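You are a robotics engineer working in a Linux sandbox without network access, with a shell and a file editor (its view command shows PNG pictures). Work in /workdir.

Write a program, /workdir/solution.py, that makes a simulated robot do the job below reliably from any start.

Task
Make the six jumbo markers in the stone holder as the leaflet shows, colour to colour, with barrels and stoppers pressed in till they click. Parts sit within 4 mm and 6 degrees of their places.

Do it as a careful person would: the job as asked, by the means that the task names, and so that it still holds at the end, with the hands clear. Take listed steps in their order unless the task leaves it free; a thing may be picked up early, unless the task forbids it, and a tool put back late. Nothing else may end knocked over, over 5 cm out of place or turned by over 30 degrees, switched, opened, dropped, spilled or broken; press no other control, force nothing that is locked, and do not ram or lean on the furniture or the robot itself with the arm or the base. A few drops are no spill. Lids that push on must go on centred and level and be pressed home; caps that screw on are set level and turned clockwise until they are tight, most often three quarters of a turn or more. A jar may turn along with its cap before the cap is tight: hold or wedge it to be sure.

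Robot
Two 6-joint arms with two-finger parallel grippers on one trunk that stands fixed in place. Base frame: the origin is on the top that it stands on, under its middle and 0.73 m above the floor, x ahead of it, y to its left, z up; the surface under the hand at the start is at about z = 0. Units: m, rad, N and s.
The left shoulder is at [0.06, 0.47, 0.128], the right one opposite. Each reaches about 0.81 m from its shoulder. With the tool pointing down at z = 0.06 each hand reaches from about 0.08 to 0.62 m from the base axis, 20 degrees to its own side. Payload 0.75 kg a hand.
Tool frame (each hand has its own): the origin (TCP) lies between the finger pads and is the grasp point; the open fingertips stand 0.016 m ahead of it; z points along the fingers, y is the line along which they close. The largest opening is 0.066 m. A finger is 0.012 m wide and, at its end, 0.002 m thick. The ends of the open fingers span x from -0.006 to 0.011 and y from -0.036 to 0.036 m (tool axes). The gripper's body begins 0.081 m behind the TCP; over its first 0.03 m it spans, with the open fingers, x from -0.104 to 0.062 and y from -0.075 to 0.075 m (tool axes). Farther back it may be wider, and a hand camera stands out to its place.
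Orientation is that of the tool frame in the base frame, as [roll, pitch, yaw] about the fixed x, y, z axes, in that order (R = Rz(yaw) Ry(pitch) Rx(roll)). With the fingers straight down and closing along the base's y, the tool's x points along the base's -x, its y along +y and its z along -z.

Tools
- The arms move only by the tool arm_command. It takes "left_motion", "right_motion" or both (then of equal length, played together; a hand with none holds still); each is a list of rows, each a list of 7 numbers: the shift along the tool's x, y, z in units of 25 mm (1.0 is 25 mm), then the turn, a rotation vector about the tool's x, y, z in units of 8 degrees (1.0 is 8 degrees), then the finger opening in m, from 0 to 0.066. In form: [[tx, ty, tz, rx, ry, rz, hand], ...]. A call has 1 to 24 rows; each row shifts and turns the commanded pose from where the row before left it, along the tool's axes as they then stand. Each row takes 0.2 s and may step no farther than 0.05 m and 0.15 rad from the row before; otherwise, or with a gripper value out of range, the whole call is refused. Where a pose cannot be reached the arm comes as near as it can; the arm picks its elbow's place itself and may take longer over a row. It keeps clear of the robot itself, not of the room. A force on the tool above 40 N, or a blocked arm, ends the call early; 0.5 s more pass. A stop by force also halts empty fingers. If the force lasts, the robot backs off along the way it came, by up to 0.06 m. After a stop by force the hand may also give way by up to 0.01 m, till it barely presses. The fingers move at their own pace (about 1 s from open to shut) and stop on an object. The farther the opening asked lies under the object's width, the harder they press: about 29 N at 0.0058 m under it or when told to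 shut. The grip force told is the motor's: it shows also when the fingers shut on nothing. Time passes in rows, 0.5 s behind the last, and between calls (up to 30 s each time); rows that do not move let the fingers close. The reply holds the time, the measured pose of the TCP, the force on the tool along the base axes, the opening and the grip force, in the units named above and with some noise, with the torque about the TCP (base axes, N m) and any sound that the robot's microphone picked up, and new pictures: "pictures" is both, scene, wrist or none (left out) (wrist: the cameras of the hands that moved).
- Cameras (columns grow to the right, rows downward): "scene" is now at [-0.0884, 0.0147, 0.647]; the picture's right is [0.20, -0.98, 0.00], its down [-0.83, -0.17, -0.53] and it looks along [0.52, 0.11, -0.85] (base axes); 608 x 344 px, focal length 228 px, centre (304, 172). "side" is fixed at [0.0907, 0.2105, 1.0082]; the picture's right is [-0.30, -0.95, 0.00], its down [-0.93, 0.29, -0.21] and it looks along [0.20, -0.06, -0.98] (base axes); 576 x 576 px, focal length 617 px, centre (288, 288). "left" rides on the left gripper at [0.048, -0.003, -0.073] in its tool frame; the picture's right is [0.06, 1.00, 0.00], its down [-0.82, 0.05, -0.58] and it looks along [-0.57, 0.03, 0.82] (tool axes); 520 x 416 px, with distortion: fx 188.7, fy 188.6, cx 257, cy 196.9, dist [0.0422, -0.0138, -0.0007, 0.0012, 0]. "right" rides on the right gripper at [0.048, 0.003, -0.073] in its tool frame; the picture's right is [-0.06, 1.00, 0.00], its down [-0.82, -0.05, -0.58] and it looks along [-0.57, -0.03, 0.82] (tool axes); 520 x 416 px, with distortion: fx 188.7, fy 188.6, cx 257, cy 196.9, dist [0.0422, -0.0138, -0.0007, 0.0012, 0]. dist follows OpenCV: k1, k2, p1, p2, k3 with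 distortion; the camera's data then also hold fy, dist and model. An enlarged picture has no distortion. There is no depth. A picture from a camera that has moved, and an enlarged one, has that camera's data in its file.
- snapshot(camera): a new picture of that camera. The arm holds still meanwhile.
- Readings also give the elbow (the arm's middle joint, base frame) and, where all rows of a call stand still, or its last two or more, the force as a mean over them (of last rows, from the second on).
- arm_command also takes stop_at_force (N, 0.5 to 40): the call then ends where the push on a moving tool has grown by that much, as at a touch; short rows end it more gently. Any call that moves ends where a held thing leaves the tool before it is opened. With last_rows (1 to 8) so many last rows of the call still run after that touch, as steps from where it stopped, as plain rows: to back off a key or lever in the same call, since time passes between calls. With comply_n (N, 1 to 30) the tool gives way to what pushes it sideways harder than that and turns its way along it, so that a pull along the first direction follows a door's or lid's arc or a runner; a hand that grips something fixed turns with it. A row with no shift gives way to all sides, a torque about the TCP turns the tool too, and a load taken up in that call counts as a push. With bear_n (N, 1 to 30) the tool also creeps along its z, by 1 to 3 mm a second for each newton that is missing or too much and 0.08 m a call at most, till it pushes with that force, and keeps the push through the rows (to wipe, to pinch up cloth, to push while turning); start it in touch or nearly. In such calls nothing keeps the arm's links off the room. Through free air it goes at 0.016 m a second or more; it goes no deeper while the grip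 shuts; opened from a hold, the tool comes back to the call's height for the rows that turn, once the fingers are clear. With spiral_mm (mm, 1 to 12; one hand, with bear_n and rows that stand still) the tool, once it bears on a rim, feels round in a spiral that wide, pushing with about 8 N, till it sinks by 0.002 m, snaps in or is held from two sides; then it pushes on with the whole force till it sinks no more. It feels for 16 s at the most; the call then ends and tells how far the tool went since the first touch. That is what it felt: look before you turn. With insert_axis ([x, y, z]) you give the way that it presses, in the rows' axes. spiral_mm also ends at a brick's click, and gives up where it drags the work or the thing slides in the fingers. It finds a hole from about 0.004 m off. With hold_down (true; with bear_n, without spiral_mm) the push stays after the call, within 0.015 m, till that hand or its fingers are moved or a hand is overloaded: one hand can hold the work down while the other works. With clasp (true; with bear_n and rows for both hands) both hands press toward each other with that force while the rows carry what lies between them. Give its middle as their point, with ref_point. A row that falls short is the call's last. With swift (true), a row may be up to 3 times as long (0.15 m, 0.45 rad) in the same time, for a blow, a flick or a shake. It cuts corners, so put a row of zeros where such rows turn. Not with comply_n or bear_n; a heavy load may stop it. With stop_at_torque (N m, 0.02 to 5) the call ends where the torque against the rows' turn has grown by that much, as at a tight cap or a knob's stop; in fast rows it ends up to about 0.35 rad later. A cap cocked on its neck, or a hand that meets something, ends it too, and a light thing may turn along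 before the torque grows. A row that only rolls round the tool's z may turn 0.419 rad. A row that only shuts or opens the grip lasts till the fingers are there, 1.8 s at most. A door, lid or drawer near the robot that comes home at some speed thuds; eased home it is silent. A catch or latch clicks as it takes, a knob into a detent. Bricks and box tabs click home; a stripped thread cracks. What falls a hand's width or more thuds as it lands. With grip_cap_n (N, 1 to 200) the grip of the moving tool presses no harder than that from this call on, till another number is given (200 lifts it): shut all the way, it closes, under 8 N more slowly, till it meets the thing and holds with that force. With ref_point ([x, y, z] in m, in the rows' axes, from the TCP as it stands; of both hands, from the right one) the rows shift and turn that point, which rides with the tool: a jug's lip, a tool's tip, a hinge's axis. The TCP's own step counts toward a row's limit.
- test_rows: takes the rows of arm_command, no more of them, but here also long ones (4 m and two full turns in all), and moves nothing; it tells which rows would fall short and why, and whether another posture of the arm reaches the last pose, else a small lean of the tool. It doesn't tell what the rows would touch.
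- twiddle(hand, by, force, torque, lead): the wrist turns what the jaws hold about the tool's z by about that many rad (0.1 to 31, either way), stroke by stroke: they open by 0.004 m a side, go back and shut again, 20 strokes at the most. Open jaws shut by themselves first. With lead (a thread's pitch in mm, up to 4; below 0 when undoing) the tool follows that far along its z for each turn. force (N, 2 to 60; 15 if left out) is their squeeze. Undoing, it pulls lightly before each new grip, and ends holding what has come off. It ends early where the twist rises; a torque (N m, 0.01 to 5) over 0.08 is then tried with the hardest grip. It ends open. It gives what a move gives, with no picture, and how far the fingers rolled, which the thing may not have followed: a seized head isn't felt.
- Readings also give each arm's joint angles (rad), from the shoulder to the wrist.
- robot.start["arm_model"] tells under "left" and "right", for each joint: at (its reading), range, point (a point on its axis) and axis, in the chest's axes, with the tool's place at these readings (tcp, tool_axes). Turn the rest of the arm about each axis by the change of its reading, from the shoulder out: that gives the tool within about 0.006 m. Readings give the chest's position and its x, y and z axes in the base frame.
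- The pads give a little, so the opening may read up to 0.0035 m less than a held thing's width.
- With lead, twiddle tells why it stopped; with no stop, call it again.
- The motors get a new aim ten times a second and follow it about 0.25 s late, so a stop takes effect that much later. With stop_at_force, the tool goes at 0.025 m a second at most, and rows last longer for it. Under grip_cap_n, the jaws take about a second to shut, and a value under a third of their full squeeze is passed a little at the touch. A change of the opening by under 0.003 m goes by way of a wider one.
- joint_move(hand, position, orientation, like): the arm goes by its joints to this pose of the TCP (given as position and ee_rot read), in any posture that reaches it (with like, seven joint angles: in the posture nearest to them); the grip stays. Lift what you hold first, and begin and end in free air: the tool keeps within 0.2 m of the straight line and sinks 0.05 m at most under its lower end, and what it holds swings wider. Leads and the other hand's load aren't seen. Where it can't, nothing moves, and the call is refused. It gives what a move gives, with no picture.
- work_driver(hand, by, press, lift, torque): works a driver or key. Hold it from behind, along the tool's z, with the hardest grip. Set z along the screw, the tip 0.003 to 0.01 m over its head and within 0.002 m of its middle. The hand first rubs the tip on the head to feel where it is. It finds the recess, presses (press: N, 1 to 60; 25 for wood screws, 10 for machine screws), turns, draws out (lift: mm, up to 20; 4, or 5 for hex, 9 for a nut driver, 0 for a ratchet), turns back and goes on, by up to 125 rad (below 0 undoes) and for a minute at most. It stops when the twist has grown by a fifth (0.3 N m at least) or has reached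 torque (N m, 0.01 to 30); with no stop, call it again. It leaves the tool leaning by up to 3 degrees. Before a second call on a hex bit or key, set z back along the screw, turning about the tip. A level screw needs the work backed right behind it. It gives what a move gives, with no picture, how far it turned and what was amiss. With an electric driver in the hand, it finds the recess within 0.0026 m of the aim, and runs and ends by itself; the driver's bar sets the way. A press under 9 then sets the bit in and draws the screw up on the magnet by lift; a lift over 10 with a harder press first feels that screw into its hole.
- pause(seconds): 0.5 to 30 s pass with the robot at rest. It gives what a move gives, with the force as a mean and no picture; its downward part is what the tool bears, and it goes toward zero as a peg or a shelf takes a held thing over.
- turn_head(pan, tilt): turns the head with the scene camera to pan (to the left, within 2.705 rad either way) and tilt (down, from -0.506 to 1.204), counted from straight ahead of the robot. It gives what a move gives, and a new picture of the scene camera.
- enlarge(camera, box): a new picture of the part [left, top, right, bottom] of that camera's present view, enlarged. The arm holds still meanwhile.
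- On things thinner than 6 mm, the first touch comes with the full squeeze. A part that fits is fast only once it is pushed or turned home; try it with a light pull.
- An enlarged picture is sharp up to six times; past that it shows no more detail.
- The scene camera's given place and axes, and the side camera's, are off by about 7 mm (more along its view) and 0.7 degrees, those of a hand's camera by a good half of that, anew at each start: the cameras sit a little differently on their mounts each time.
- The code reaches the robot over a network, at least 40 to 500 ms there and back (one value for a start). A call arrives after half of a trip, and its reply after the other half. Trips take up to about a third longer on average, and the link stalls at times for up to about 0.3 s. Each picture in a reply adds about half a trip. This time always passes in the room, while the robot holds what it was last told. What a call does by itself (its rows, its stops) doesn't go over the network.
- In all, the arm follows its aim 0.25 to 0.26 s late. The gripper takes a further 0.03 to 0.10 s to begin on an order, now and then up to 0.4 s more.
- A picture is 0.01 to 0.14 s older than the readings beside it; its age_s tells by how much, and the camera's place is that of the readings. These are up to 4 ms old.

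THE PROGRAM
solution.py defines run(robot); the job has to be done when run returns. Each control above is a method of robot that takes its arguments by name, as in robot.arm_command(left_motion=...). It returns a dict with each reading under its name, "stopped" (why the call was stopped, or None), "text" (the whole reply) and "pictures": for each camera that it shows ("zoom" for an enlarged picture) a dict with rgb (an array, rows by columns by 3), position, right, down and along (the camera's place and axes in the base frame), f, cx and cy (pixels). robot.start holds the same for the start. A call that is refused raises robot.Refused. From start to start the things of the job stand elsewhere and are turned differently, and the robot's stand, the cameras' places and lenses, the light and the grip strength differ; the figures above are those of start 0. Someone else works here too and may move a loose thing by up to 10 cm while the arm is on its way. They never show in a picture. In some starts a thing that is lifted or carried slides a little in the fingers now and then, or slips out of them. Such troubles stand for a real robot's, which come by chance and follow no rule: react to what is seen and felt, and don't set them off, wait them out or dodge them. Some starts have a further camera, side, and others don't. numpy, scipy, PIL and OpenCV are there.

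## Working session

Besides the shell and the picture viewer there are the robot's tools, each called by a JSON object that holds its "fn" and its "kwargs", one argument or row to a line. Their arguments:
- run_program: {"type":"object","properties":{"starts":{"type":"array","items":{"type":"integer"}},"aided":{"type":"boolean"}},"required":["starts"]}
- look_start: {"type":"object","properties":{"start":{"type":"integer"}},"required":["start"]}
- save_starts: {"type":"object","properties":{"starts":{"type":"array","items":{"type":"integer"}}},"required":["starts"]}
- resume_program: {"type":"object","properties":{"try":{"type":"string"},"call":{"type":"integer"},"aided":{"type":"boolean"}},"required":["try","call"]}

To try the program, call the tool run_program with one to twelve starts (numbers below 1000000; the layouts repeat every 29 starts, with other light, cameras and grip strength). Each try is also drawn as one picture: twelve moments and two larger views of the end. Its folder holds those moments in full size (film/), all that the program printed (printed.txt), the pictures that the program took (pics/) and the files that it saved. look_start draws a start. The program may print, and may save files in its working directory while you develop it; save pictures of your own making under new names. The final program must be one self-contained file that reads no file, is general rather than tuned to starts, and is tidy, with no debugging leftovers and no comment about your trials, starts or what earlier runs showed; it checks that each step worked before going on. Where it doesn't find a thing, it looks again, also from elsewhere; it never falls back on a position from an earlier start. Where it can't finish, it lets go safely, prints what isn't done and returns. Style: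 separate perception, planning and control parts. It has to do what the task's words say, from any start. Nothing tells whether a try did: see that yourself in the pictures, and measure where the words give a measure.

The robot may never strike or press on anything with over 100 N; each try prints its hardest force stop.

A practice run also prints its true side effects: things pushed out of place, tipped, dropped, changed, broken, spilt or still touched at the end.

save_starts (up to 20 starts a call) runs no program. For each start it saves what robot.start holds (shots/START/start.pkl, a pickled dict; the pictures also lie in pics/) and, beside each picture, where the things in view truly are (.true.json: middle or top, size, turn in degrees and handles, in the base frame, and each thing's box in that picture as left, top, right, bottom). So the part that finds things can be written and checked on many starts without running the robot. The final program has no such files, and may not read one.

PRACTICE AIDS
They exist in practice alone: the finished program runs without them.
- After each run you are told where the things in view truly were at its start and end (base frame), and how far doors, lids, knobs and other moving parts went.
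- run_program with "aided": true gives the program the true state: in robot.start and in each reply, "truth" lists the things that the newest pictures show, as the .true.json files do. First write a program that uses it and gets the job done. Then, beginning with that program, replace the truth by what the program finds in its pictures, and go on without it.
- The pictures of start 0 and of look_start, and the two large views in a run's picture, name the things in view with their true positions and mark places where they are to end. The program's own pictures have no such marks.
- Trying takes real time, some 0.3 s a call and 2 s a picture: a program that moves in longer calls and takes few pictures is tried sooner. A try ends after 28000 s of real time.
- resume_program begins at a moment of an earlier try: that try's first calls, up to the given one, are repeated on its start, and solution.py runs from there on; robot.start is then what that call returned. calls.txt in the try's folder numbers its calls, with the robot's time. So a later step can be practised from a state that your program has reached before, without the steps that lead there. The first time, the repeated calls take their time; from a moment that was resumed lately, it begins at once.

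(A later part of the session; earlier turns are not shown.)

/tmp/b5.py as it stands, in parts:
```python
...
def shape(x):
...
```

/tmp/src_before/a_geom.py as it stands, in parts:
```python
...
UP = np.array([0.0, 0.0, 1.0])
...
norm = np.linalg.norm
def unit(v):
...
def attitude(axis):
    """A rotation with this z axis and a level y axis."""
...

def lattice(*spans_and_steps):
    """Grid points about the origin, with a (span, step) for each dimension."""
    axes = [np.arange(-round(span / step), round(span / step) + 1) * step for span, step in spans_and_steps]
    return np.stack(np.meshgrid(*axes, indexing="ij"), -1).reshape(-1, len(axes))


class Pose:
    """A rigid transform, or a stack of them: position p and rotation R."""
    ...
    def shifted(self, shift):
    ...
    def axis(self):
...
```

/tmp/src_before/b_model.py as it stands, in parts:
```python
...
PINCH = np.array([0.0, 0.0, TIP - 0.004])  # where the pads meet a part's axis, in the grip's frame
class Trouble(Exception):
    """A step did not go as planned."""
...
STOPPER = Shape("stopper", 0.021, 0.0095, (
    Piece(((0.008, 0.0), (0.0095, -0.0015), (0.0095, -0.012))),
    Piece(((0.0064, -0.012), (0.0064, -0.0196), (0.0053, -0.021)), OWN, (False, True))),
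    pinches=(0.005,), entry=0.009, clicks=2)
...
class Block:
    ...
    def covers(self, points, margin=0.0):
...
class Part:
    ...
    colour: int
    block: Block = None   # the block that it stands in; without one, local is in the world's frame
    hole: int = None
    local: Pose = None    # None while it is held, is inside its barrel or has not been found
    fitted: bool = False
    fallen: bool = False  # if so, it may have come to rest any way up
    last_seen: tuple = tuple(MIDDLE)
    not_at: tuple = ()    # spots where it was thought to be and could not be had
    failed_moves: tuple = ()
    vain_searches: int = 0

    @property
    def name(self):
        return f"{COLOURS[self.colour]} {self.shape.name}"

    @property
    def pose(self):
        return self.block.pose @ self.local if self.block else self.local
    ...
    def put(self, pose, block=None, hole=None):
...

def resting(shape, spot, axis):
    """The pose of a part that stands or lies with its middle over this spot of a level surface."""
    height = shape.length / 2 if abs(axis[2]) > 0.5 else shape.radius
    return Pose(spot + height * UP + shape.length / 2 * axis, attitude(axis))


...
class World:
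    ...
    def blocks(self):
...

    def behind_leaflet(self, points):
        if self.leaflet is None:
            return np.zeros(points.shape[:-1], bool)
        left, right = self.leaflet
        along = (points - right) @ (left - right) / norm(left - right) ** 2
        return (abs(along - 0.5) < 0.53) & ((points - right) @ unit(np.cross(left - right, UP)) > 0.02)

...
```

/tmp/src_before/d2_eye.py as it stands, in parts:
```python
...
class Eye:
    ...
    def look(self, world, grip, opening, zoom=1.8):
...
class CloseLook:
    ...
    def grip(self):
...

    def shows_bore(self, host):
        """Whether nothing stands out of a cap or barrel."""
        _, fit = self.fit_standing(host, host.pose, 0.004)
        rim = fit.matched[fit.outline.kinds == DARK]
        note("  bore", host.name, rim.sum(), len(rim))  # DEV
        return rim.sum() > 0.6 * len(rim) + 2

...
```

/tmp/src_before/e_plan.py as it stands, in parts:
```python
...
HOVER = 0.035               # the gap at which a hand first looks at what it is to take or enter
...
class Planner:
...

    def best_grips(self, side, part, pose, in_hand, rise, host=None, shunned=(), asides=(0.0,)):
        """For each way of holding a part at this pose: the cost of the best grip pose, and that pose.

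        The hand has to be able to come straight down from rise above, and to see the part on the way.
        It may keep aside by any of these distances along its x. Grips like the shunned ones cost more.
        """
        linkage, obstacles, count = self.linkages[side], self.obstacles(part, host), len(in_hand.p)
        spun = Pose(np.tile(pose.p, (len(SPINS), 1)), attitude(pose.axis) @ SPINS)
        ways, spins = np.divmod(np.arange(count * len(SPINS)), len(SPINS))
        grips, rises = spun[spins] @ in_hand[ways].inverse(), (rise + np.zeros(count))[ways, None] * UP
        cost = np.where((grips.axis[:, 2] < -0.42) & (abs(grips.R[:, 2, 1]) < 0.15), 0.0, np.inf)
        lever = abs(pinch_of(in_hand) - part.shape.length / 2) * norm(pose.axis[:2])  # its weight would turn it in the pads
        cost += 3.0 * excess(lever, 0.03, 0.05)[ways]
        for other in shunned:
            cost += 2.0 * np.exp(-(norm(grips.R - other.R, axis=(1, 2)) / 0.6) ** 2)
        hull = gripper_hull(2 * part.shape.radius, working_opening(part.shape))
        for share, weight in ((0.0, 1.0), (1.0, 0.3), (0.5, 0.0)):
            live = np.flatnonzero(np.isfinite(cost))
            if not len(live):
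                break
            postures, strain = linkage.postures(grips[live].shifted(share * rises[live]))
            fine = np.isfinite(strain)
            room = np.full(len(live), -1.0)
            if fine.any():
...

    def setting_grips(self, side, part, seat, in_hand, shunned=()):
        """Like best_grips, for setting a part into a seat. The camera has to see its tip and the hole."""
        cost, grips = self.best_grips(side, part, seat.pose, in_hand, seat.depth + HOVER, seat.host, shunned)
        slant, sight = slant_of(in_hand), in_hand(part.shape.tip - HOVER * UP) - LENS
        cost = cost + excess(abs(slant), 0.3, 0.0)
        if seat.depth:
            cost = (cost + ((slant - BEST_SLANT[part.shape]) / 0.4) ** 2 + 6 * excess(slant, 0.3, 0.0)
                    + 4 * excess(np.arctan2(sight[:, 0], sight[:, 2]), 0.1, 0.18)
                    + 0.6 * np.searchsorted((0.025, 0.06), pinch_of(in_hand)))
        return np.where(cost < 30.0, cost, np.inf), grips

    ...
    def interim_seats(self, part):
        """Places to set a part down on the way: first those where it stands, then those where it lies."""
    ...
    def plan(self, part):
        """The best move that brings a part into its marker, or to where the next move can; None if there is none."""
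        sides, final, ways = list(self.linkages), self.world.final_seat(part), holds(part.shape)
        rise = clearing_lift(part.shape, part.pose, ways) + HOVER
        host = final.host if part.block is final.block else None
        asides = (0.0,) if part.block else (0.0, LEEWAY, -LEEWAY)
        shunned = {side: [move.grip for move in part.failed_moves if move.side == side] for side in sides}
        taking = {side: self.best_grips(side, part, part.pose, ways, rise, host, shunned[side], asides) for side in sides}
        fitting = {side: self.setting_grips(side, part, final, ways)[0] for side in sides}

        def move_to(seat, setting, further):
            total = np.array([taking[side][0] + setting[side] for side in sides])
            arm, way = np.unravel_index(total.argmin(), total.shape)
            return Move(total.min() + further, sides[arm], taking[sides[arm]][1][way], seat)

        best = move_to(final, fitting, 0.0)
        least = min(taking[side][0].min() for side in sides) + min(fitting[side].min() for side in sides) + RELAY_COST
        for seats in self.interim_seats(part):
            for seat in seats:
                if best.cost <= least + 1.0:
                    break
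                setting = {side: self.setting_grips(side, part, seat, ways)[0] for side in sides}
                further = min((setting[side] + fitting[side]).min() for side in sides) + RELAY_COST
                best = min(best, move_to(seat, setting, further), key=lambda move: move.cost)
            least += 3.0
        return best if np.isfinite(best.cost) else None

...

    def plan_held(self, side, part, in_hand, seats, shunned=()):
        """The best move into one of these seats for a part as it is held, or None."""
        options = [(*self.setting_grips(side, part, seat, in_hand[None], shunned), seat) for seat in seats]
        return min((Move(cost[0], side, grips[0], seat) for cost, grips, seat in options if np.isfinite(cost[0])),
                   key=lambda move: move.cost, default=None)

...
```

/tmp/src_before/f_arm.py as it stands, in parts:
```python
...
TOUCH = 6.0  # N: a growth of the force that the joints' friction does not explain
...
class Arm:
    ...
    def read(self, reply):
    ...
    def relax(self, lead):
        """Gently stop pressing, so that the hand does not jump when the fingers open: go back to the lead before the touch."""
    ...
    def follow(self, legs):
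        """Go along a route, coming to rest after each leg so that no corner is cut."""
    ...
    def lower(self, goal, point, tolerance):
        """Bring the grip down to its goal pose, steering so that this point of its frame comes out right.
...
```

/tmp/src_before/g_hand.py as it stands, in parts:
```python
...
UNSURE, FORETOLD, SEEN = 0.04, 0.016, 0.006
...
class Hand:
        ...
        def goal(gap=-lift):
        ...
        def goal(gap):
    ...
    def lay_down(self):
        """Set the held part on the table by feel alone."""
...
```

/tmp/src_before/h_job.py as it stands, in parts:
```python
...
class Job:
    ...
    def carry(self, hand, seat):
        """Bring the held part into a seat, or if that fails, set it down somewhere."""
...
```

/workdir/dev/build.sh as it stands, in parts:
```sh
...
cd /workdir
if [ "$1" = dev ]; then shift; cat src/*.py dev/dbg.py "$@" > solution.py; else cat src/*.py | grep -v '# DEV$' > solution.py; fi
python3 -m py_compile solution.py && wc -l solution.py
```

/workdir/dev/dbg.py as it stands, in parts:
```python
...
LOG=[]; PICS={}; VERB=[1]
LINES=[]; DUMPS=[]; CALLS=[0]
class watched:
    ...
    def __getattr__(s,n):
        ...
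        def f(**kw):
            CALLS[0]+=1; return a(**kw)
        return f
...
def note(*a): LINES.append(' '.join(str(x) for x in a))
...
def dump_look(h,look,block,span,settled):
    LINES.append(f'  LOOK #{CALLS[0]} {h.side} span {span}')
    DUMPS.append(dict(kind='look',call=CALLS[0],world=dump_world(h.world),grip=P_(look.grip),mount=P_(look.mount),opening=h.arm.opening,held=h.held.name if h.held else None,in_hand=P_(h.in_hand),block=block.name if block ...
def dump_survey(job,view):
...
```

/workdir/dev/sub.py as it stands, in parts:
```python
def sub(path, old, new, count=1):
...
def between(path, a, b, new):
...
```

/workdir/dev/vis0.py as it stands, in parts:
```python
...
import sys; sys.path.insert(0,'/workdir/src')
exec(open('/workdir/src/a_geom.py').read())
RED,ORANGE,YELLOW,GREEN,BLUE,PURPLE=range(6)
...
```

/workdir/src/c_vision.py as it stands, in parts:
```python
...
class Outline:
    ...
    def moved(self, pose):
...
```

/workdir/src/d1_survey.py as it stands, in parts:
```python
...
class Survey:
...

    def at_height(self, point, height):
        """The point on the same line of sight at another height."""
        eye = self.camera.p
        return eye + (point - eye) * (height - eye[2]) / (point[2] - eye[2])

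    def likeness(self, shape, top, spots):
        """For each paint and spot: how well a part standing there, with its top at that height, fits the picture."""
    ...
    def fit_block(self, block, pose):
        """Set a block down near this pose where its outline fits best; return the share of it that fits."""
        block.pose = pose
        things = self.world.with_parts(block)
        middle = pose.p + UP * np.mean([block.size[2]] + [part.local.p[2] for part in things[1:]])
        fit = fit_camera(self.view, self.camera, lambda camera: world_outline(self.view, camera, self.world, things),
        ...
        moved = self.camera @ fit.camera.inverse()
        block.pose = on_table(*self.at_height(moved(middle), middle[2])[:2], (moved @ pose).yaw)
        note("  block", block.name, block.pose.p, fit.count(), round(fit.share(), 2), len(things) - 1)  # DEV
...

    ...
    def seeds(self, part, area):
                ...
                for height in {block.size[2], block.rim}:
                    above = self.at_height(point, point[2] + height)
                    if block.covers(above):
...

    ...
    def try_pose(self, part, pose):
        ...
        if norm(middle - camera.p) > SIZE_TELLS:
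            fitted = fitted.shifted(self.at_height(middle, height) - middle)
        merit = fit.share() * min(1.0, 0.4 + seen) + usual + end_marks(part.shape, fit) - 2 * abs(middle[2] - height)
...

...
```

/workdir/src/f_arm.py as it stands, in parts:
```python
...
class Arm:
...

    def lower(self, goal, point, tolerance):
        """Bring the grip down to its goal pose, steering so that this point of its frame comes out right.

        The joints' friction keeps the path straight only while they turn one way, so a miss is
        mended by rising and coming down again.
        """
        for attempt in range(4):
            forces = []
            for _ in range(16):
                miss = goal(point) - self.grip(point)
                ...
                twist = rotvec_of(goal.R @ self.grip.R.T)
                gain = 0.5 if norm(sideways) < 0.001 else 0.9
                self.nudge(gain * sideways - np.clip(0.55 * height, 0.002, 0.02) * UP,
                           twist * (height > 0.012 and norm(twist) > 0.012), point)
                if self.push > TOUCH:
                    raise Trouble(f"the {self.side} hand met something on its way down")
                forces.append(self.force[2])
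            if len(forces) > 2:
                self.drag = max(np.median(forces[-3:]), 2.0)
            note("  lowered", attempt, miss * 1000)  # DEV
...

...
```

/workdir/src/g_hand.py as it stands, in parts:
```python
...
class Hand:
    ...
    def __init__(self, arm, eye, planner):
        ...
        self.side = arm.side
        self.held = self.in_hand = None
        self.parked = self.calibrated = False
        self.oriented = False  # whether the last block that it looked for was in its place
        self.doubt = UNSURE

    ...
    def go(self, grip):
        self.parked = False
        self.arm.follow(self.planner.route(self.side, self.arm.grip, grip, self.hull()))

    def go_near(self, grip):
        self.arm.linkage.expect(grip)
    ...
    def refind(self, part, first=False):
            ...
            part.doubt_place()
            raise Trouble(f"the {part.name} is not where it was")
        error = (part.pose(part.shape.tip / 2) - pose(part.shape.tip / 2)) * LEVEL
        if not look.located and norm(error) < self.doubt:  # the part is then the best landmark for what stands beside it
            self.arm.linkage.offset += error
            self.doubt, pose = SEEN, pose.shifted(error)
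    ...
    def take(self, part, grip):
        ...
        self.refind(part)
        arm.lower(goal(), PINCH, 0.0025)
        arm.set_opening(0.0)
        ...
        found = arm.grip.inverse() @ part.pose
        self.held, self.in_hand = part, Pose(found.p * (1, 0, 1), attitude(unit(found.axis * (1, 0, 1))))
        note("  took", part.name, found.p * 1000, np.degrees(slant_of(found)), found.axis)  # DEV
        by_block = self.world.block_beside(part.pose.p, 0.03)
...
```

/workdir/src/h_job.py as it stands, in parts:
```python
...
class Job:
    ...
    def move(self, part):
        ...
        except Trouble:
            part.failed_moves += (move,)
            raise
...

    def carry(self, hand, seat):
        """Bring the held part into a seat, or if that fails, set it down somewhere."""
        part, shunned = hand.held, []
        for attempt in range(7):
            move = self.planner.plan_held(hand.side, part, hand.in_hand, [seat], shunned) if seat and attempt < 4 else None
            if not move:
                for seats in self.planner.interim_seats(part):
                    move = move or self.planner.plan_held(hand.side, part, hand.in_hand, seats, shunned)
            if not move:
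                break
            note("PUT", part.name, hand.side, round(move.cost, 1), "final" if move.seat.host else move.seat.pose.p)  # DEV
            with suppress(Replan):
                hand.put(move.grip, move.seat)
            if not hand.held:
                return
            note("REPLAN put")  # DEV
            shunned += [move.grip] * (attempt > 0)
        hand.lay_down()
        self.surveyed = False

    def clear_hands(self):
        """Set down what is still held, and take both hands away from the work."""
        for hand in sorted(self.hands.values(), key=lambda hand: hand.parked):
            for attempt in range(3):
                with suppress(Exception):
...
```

```bash
cd /workdir && export OMP_NUM_THREADS=1 OPENBLAS_NUM_THREADS=1 && python3 - <<'E'
exec(open('dev/sub.py').read())
# A: resting height
sub('b_model.py','''    def behind_leaflet(self, points):''','''    def resting_height(self, shape, pose):
        """The height nearest to its own at which a loose part's middle can rest: over the table or over a block."""
        middle = pose(shape.tip / 2)
        levels = [0.0] + [level for block in self.blocks() if block.covers(middle) for level in (block.size[2], block.rim)]
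        return min((level + middle_height(shape, pose.axis) for level in levels), key=lambda height: abs(height - middle[2]))

    def behind_leaflet(self, points):''')
sub('b_model.py','''def resting(shape, spot, axis):
    """The pose of a part that stands or lies with its middle over this spot of a level surface."""
    height = shape.length / 2 if abs(axis[2]) > 0.5 else shape.radius
    return Pose(spot + height * UP + shape.length / 2 * axis, attitude(axis))
''','''def middle_height(shape, axis):
    return shape.length / 2 if abs(axis[2]) > 0.5 else shape.radius


def resting(shape, spot, axis):
    """The pose of a part that stands or lies with its middle over this spot of a level surface."""
    return Pose(spot + middle_height(shape, axis) * UP + shape.length / 2 * axis, attitude(axis))
''')
sub('a_geom.py','''def lattice(''','''def at_height(eye, point, height):
    """The point on the same line of sight at another height."""
    return eye + (point - eye) * (height - eye[2]) / (point[2] - eye[2])


def lattice(''')
sub('d1_survey.py','''    def at_height(self, point, height):
        """The point on the same line of sight at another height."""
        eye = self.camera.p
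        return eye + (point - eye) * (height - eye[2]) / (point[2] - eye[2])

''','')
sub('d1_survey.py','self.at_height(moved(middle), middle[2])','at_height(self.camera.p, moved(middle), middle[2])')
sub('d1_survey.py','self.at_height(point, point[2] + height)','at_height(self.camera.p, point, point[2] + height)')
sub('d1_survey.py','self.at_height(middle, height)','at_height(camera.p, middle, height)')
sub('d2_eye.py','''    def shows_bore(self, host):''','''    def rested(self, shape, pose):
        """A small loose part's pose, moved along the line of sight toward the height at which it would rest.

        With sheen on its edges, its size in the picture tells only roughly how far off it is.
        """
        middle, rest = pose(shape.tip / 2), self.world.resting_height(shape, pose)
        height = rest + np.interp(middle[2] - rest, (-0.005, 0.008, 0.02, 1.0), (-0.0022, 0.0036, 0.02, 1.0))
        return pose.shifted(at_height(self.camera.p, middle, height) - middle)

    def shows_bore(self, host):''')
sub('g_hand.py','''            raise Trouble(f"the {part.name} is not where it was")
''','''            raise Trouble(f"the {part.name} is not where it was")
        if part.shape is STOPPER and not part.block:
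            pose = look.rested(part.shape, pose)
''')
# B: a touch just short of the goal
sub('f_arm.py','''    def lower(self, goal, point, tolerance):
        """Bring the grip down to its goal pose, steering so that this point of its frame comes out right.

        The joints' friction keeps the path straight only while they turn one way, so a miss is
        mended by rising and coming down again.
        """''','''    def lower(self, goal, point, tolerance, short=0.0):
        """Bring the grip down to its goal pose, steering so that this point of its frame comes out right.

        The joints' friction keeps the path straight only while they turn one way, so a miss is
        mended by rising and coming down again. A touch may end the way so far short of the goal.
        """''')
sub('f_arm.py','''            forces = []
            for _ in range(16):''','''            forces, lead = [], self.lead()
            for _ in range(16):''')
sub('f_arm.py','''                gain = 0.5 if norm(sideways) < 0.001 else 0.9
''','''                gain = 0.5 if norm(sideways) < 0.001 else 0.9
                lead = self.lead() if self.push < 1.0 else lead
''')
sub('f_arm.py','''                if self.push > TOUCH:
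                    raise Trouble(f"the {self.side} hand met something on its way down")
''','''                if self.push > TOUCH:
                    if not short or (self.grip(point) - goal(point))[2] > short:
                        raise Trouble(f"the {self.side} hand met something on its way down")
                    return self.relax(lead)
''')
sub('g_hand.py','arm.lower(goal(), PINCH, 0.0025)','arm.lower(goal(), PINCH, 0.0025, short=0.004)')
# C: doubt after a long way
sub('g_hand.py','''        self.parked = False
        self.arm.follow(''','''        self.parked = False
        if norm(grip.p - self.arm.grip.p) > 0.12:
            self.doubt = max(self.doubt, FORETOLD)
        self.arm.follow(''')
# D: tries at setting persist
sub('b_model.py','''    failed_moves: tuple = ()
''','''    failed_takes: tuple = ()
    failed_puts: tuple = ()
''')
sub('e_plan.py','''        shunned = {side: [move.grip for move in part.failed_moves if move.side == side] for side in sides}
        taking = {side: self.best_grips(side, part, part.pose, ways, rise, host, shunned[side], asides) for side in sides}
''','''        taking = {side: self.best_grips(side, part, part.pose, ways, rise, host, part.failed_takes, asides) for side in sides}
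''')
sub('e_plan.py','''    def best_grips(self, side, part, pose, in_hand, rise, host=None, shunned=(), asides=(0.0,)):''','''    def best_grips(self, side, part, pose, in_hand, rise, host, failed, asides=(0.0,)):''')
sub('e_plan.py','''Grips like the shunned ones cost more.''','''Grips like those of the failed moves cost more.''')
sub('e_plan.py','''        for other in shunned:
            cost += 2.0 * np.exp(-(norm(grips.R - other.R, axis=(1, 2)) / 0.6) ** 2)
''','''        for move in failed:
            cost += 2.0 * (move.side == side) * np.exp(-(norm(grips.R - move.grip.R, axis=(1, 2)) / 0.6) ** 2)
''')
sub('e_plan.py','''    def setting_grips(self, side, part, seat, in_hand, shunned=()):''','''    def setting_grips(self, side, part, seat, in_hand):''')
sub('e_plan.py','''        cost, grips = self.best_grips(side, part, seat.pose, in_hand, seat.depth + HOVER, seat.host, shunned)
''','''        failed = [move for move in part.failed_puts[1:] if norm(move.seat.pose.p - seat.pose.p) < 0.02]  # one miss is chance
        cost, grips = self.best_grips(side, part, seat.pose, in_hand, seat.depth + HOVER, seat.host, failed)
''')
sub('e_plan.py','''    def plan_held(self, side, part, in_hand, seats, shunned=()):''','''    def plan_held(self, side, part, in_hand, seats):''')
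sub('e_plan.py','in_hand[None], shunned), seat)','in_hand[None]), seat)')
sub('h_job.py','part.failed_moves += (move,)','part.failed_takes += (move,)')
between('h_job.py','    def carry(self, hand, seat):','    def clear_hands','''    def carry(self, hand, seat):
        """Bring the held part into a seat, or if that keeps failing, set it down somewhere."""
        part = hand.held
        while hand.held and hand.tries < 7:
            hand.tries += 1
            move = self.planner.plan_held(hand.side, part, hand.in_hand, [seat]) if seat and hand.tries <= 4 else None
            if not move:
                for seats in self.planner.interim_seats(part):
                    move = move or self.planner.plan_held(hand.side, part, hand.in_hand, seats)
            if not move:
                break
            note("PUT", part.name, hand.side, round(move.cost, 1), "final" if move.seat.host else move.seat.pose.p)  # DEV
            try:
                with suppress(Replan):
                    hand.put(move.grip, move.seat)
            finally:
                if hand.held:
                    note("REPLAN put")  # DEV
                    part.failed_puts += (move,)
        if hand.held:
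            hand.lay_down()
            self.surveyed = False

''')
sub('g_hand.py','''        self.held = self.in_hand = None
''','''        self.held = self.in_hand = None
        self.tries = 0         # at setting the held part down
''')
sub('g_hand.py','''        self.held, self.in_hand = part, Pose(found.p * (1, 0, 1), attitude(unit(found.axis * (1, 0, 1))))
''','''        self.held, self.in_hand, self.tries = part, Pose(found.p * (1, 0, 1), attitude(unit(found.axis * (1, 0, 1)))), 0
''')
# truth logging for aided practice
s=open('dev/dbg.py').read()
s=s.replace("CALLS[0]+=1; return a(**kw)","CALLS[0]+=1; r=a(**kw); TRUTH[0]=r.get('truth'); return r").replace("LINES=[]; DUMPS=[];","TRUTH=[None]; LINES=[]; DUMPS=[];").replace("dict(kind='look',","dict(kind='look',truth=TRUTH[0],")
open('dev/dbg.py','w').write(s)
E
grep -n "shunned\|failed_moves" src/*.py dev/*.py | head; dev/build.sh dev; cat shots/0/pics/*scene*.true.json | head -c 900
```

```text
2198 solution.py
{"time_s": 0.0, "things": [{"name": "stone marker holder", "centre": [0.286, 0.15, 0.02], "size": [0.27, 0.08, 0.04], "yaw": -90.0, "tilt": 0, "foot_top_z": [0.0, 0.04], "box": [244, 152, 332, 191]}, {"name": "red ink core", "centre": [0.362, -0.176, 0.047], "size": [0.012, 0.012, 0.085], "yaw": -90.0, "tilt": 0, "foot_top_z": [0.004, 0.089], "box": [391, 154, 402, 168]}, {"name": "orange ink core", "centre": [0.41, -0.176, 0.047], "size": [0.012, 0.012, 0.085], "yaw": -90.0, "tilt": 0, "foot_top_z": [0.004, 0.089], "box": [391, 141, 401, 156]}, {"name": "yellow ink core", "centre": [0.362, -0.08, 0.047], "size": [0.012, 0.012, 0.085], "yaw": -90.0, "tilt": 0, "foot_top_z": [0.004, 0.089], "box": [361, 148, 369, 163]}, {"name": "green ink core", "centre": [0.41, -0.128, 0.047], "size": [0.012, 0.012, 0.085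], "yaw": -90.0, "tilt": 0, "foot_top_z": [0.004, 0.089], "box": [376, 139, 385, 15
```

```bash
cd /workdir; ls; wc -l src/*.py solution.py; cat dev/build.sh
```

```text
__pycache__
dev
old
pics
runs
shots
solution.py
src
start0
   101 src/a_geom.py
   231 src/b_model.py
   392 src/c_vision.py
   250 src/d1_survey.py
   189 src/d2_eye.py
   365 src/e_plan.py
   136 src/f_arm.py
   274 src/g_hand.py
   179 src/h_job.py
  2198 solution.py
  4315 total
#!/bin/bash
# usage: build.sh        -> final program (DEV lines stripped);  build.sh dev [extra files] -> with tracing
cd /workdir
if [ "$1" = dev ]; then shift; cat src/*.py dev/dbg.py "$@" > solution.py; else cat src/*.py | grep -v '# DEV$' > solution.py; fi
python3 -m py_compile solution.py && wc -l solution.py
```

```bash
cd /workdir; cat src/a_geom.py src/b_model.py
```

```text
"""Make six jumbo markers in the stone holder: all barrels, then the ink cores, then the stoppers.

Perception finds the things with the head's camera and measures them closely with the hands' cameras.
Planning chooses the arm, the grasp and the way. Control moves the arms and checks each step.
"""
from contextlib import suppress
from dataclasses import dataclass

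import cv2
import numpy as np
from scipy.optimize import linear_sum_assignment
from scipy.spatial.transform import Rotation

# ======================================================================================
# Geometry
# ======================================================================================

UP = np.array([0.0, 0.0, 1.0])
LEVEL = np.array([1.0, 1.0, 0.0])
norm = np.linalg.norm


def unit(v):
    return v / np.maximum(norm(v, axis=-1, keepdims=True), 1e-12)


def turn(rotvec):
    """The rotation matrix of a rotation vector, or of each of many."""
    return Rotation.from_rotvec(rotvec).as_matrix()


def rotvec_of(matrix):
    return Rotation.from_matrix(matrix).as_rotvec()


def angle_between(a, b):
    return np.arctan2(norm(np.cross(a, b)), a @ b)


def turn_onto(a, b):
    """The smallest rotation that takes direction a to direction b."""
    return turn(unit(np.cross(a, b)) * angle_between(a, b))


def attitude(axis):
    """A rotation with this z axis and a level y axis."""
    heading, tilt = np.arctan2(axis[1], axis[0]), np.arctan2(norm(axis[:2]), axis[2])
    return Rotation.from_euler("ZY", [heading, tilt]).as_matrix()


def at_height(eye, point, height):
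    """The point on the same line of sight at another height."""
    return eye + (point - eye) * (height - eye[2]) / (point[2] - eye[2])


def lattice(*spans_and_steps):
    """Grid points about the origin, with a (span, step) for each dimension."""
    axes = [np.arange(-round(span / step), round(span / step) + 1) * step for span, step in spans_and_steps]
    return np.stack(np.meshgrid(*axes, indexing="ij"), -1).reshape(-1, len(axes))


class Pose:
    """A rigid transform, or a stack of them: position p and rotation R."""

    def __init__(self, p=(0.0, 0.0, 0.0), R=None):
        self.p = np.array(p, float)
        self.R = np.eye(3) if R is None else np.array(R, float)

    def __matmul__(self, other):
        return Pose(self(other.p), self.R @ other.R)

    def __call__(self, points):
        return np.einsum("...ij,...j->...i", self.R, points) + self.p

    def __getitem__(self, which):
        return Pose(self.p[which], self.R[which])

    def inverse(self):
        back = Pose(R=self.R.swapaxes(-1, -2))
        return Pose(-back(self.p), back.R)

    def shifted(self, shift):
        p = self.p + shift
        return Pose(p, np.broadcast_to(self.R, p.shape + (3,)))

    def turned(self, R, about):
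        return Pose(about + R @ (self.p - about), R @ self.R)

    @property
    def axis(self):
        return self.R[..., 2]

    @property
    def yaw(self):
        return np.arctan2(self.R[1, 0], self.R[0, 0])


def on_table(x, y, yaw=0.0):
    return Pose((x, y, 0.0), turn(UP * yaw))


# ======================================================================================
# The things of the job
# ======================================================================================

COLOURS = ("red", "orange", "yellow", "green", "blue", "purple")
DARK, PALE = 6, 7  # kinds of outline beside the six paints: darker inside, greyer inside
OWN = -1           # stands for the paint of the part itself

MIDDLE = np.array([0.25, 0.0, 0.0])        # of the table between the arms
TIP = 0.016                                # how far the fingertips stand ahead of the grip's origin
PINCH = np.array([0.0, 0.0, TIP - 0.004])  # where the pads meet a part's axis, in the grip's frame


class Trouble(Exception):
    """A step did not go as planned."""


@dataclass(frozen=True)
class Piece:
    """A convex solid of revolution: (radius, height) corners from the top down."""
    corners: tuple
    look: int = OWN
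    ends: tuple = (True, True)  # whether its top and bottom rims show as outlines


@dataclass(frozen=True)
class Shape:
    """A part's form and how it is handled. Heights are counted from its top."""
    name: str
    length: float
    radius: float
    pieces: tuple
    bore: float = 0.0
    pinches: tuple = (0.0,)  # how far under its top the fingers may take it, the best first
    entry: float = 0.0       # how deep its tip is led into the part below
    clicks: int = 0          # if it clicks in: how many clicks its marker has then given

    @property
    def tip(self):
        return -self.length * UP


CAP = Shape("cap", 0.012, 0.0119, (Piece(((0.0119, 0.0), (0.0119, -0.012))),), bore=0.0069)
BARREL = Shape("barrel", 0.130, 0.0095, (
    Piece(((0.0095, 0.0), (0.0095, -0.100))),
    Piece(((0.0065, -0.100), (0.0065, -0.114), (0.004, -0.1215)), PALE, (False, False))),
    bore=0.0069, pinches=(0.016, 0.055, 0.08), entry=0.030, clicks=1)
CORE = Shape("ink core", 0.085, 0.006, (
    Piece(((0.0045, 0.0), (0.0059, -0.0016), (0.0059, -0.022))),
    Piece(((0.0061, -0.022), (0.0061, -0.063)), PALE, (False, True)),
    Piece(((0.0059, -0.063), (0.0059, -0.0834), (0.0045, -0.085)))),
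    pinches=(0.016, 0.034), entry=0.036)
STOPPER = Shape("stopper", 0.021, 0.0095, (
    Piece(((0.008, 0.0), (0.0095, -0.0015), (0.0095, -0.012))),
    Piece(((0.0064, -0.012), (0.0064, -0.0196), (0.0053, -0.021)), OWN, (False, True))),
    pinches=(0.005,), entry=0.009, clicks=2)

GOES_INTO = {BARREL: CAP, CORE: BARREL, STOPPER: BARREL}
FITTED_TOP = {CAP: 0.041, BARREL: 0.141, CORE: 0.130, STOPPER: 0.153}
RACKED_TOP = {BARREL: 0.136, CORE: 0.089}
FOOT = 0.015  # a part leans about a point so deep in its hole


@dataclass(eq=False)
class Block:
    """The holder or a rack: a box on the table with a grid of holes in its top."""
    name: str
    size: tuple
    holes: np.ndarray
    hole_radius: float
    rim: float   # the height at which its parts come out of their holes
    play: float  # how far they tend to lean
    pose: Pose = None

    def hole(self, index, height=None):
        return self.pose(np.r_[self.holes[index], self.size[2] if height is None else height])

    def covers(self, points, margin=0.0):
        return (abs(self.pose.inverse()(points)[..., :2]) < np.array(self.size[:2]) / 2 + margin).all(-1)

    def leaning(self, points):
        """How points on its parts move when each of them leans, about x and then about y."""
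        levers = points[:, None] - self.pose(np.c_[self.holes, np.full(len(self.holes), self.rim - FOOT)])
        levers *= ((norm(levers * LEVEL, axis=2) < 0.016) & (levers[..., 2] > FOOT + 0.0005))[..., None]
        return self.play * np.hstack([np.cross(axis, levers) for axis in np.eye(3)[:2]]).swapaxes(1, 2)


@dataclass(eq=False)
class Part:
    """A cap, barrel, core or stopper. Its pose is that of its top, with z up along it."""
    shape: Shape
    colour: int
    block: Block = None   # the block that it stands in; without one, local is in the world's frame
    hole: int = None
    local: Pose = None    # None while it is held, is inside its barrel or has not been found
    fitted: bool = False
    fallen: bool = False  # if so, it may have come to rest any way up
    last_seen: tuple = tuple(MIDDLE)
    not_at: tuple = ()    # spots where it was thought to be and could not be had
    failed_takes: tuple = ()
    failed_puts: tuple = ()
    vain_searches: int = 0

    @property
    def name(self):
        return f"{COLOURS[self.colour]} {self.shape.name}"

    @property
    def pose(self):
        return self.block.pose @ self.local if self.block else self.local

    @property
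    def upright(self):
        return abs(self.pose.axis[2]) > 0.9

    def put(self, pose, block=None, hole=None):
        self.block, self.hole = block, hole
        self.local = block.pose.inverse() @ pose if block else pose

    def lose(self, spot):
        self.put(None)
        self.fitted, self.last_seen = False, spot

    def fall(self, spot):
        self.lose(spot)
        self.fallen = True

    def doubt_place(self):
        middle = self.pose(self.shape.tip / 2)
        self.not_at += (middle,)
        self.lose(middle)

    def stand_in(self, block, hole, top):
        self.block, self.hole, self.local = block, hole, Pose(np.r_[block.holes[hole], top])


@dataclass
class Seat:
    """A place to set a part: its pose when the fingers let go, and how deep it is then in a hole."""
    pose: Pose
    depth: float = 0.0
    block: Block = None
    hole: int = None
    host: Part = None     # the cap or barrel that it goes into


def grid(columns, rows, pitch):
    return np.array([((i - (columns - 1) / 2) * pitch, (j - (rows - 1) / 2) * pitch)
                     for j in range(rows) for i in range(columns)])


def middle_height(shape, axis):
    return shape.length / 2 if abs(axis[2]) > 0.5 else shape.radius


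def resting(shape, spot, axis):
    """The pose of a part that stands or lies with its middle over this spot of a level surface."""
    return Pose(spot + middle_height(shape, axis) * UP + shape.length / 2 * axis, attitude(axis))


def level_directions(count):
    angles = np.arange(count) * 2 * np.pi / count
    return np.c_[np.cos(angles), np.sin(angles), np.zeros(count)]


class World:
    """What is known of where everything is, in the frame in which the head's camera sees it."""

    def __init__(self):
        self.holder = Block("holder", (0.27, 0.08, 0.029), grid(6, 1, 0.042), 0.0, FITTED_TOP[CAP], 0.015)
        self.racks = {CORE: Block("core rack", (0.150, 0.196, 0.026), grid(3, 4, 0.048), 0.0074, 0.026, 0.015),
                      BARREL: Block("barrel rack", (0.150, 0.100, 0.036), grid(3, 2, 0.048), 0.0074, 0.036, 0.006)}
        self.parts = {(shape, colour): Part(shape, colour, fitted=shape is CAP)
                      for shape in (CAP, BARREL, CORE, STOPPER) for colour in range(6)}
        for colour in range(6):
            self.parts[CAP, colour].stand_in(self.holder, colour, FITTED_TOP[CAP])
        self.leaflet = None                 # the two ends of its foot
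        self.bare_spots = np.zeros((0, 3))  # where the table shows with nothing on it

    def blocks(self):
        return [block for block in (self.holder, *self.racks.values()) if block.pose]

    def located(self):
        return [part for part in self.parts.values() if part.local and (not part.block or part.block.pose)]

    def block_beside(self, spot, within=0.06):
        return min((block for block in self.blocks() if block.covers(spot, within)),
                   key=lambda block: norm(spot - block.pose.p), default=None)

    def with_parts(self, block):
        return [block] + [part for part in self.located() if part.block is block]

    def free_holes(self, block):
        taken = {part.hole for part in self.located() if part.block is block}
        return [i for i in range(len(block.holes)) if i not in taken]

    def resting_height(self, shape, pose):
        """The height nearest to its own at which a loose part's middle can rest: over the table or over a block."""
        middle = pose(shape.tip / 2)
        levels = [0.0] + [level for block in self.blocks() if block.covers(middle) for level in (block.size[2], block.rim)]
        return min((level + middle_height(shape, pose.axis) for level in levels), key=lambda height: abs(height - middle[2]))

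    def behind_leaflet(self, points):
        if self.leaflet is None:
            return np.zeros(points.shape[:-1], bool)
        left, right = self.leaflet
        along = (points - right) @ (left - right) / norm(left - right) ** 2
        return (abs(along - 0.5) < 0.53) & ((points - right) @ unit(np.cross(left - right, UP)) > 0.02)

    def host(self, part):
        return self.parts[GOES_INTO[part.shape], part.colour]

    def is_due(self, part):
        """Whether a part has yet to be fitted and all before it in its marker has been."""
        before = self.parts[CORE, part.colour] if part.shape is STOPPER else self.host(part)
        return before.fitted and not part.fitted

    def final_seat(self, part):
        host, shape = self.host(part), part.shape
        return Seat(host.pose.shifted((shape.length - shape.entry) * host.pose.axis),
                    shape.entry, self.holder, part.colour, host)

    def rack_seats(self, part):
        rack = self.racks.get(part.shape)
        if not rack or not rack.pose:
            return []
        top = RACKED_TOP[part.shape] + 0.003
        return [Seat(Pose(rack.hole(i, top)), rack.size[2] + part.shape.length - top, rack, i)
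                for i in self.free_holes(rack)]
```

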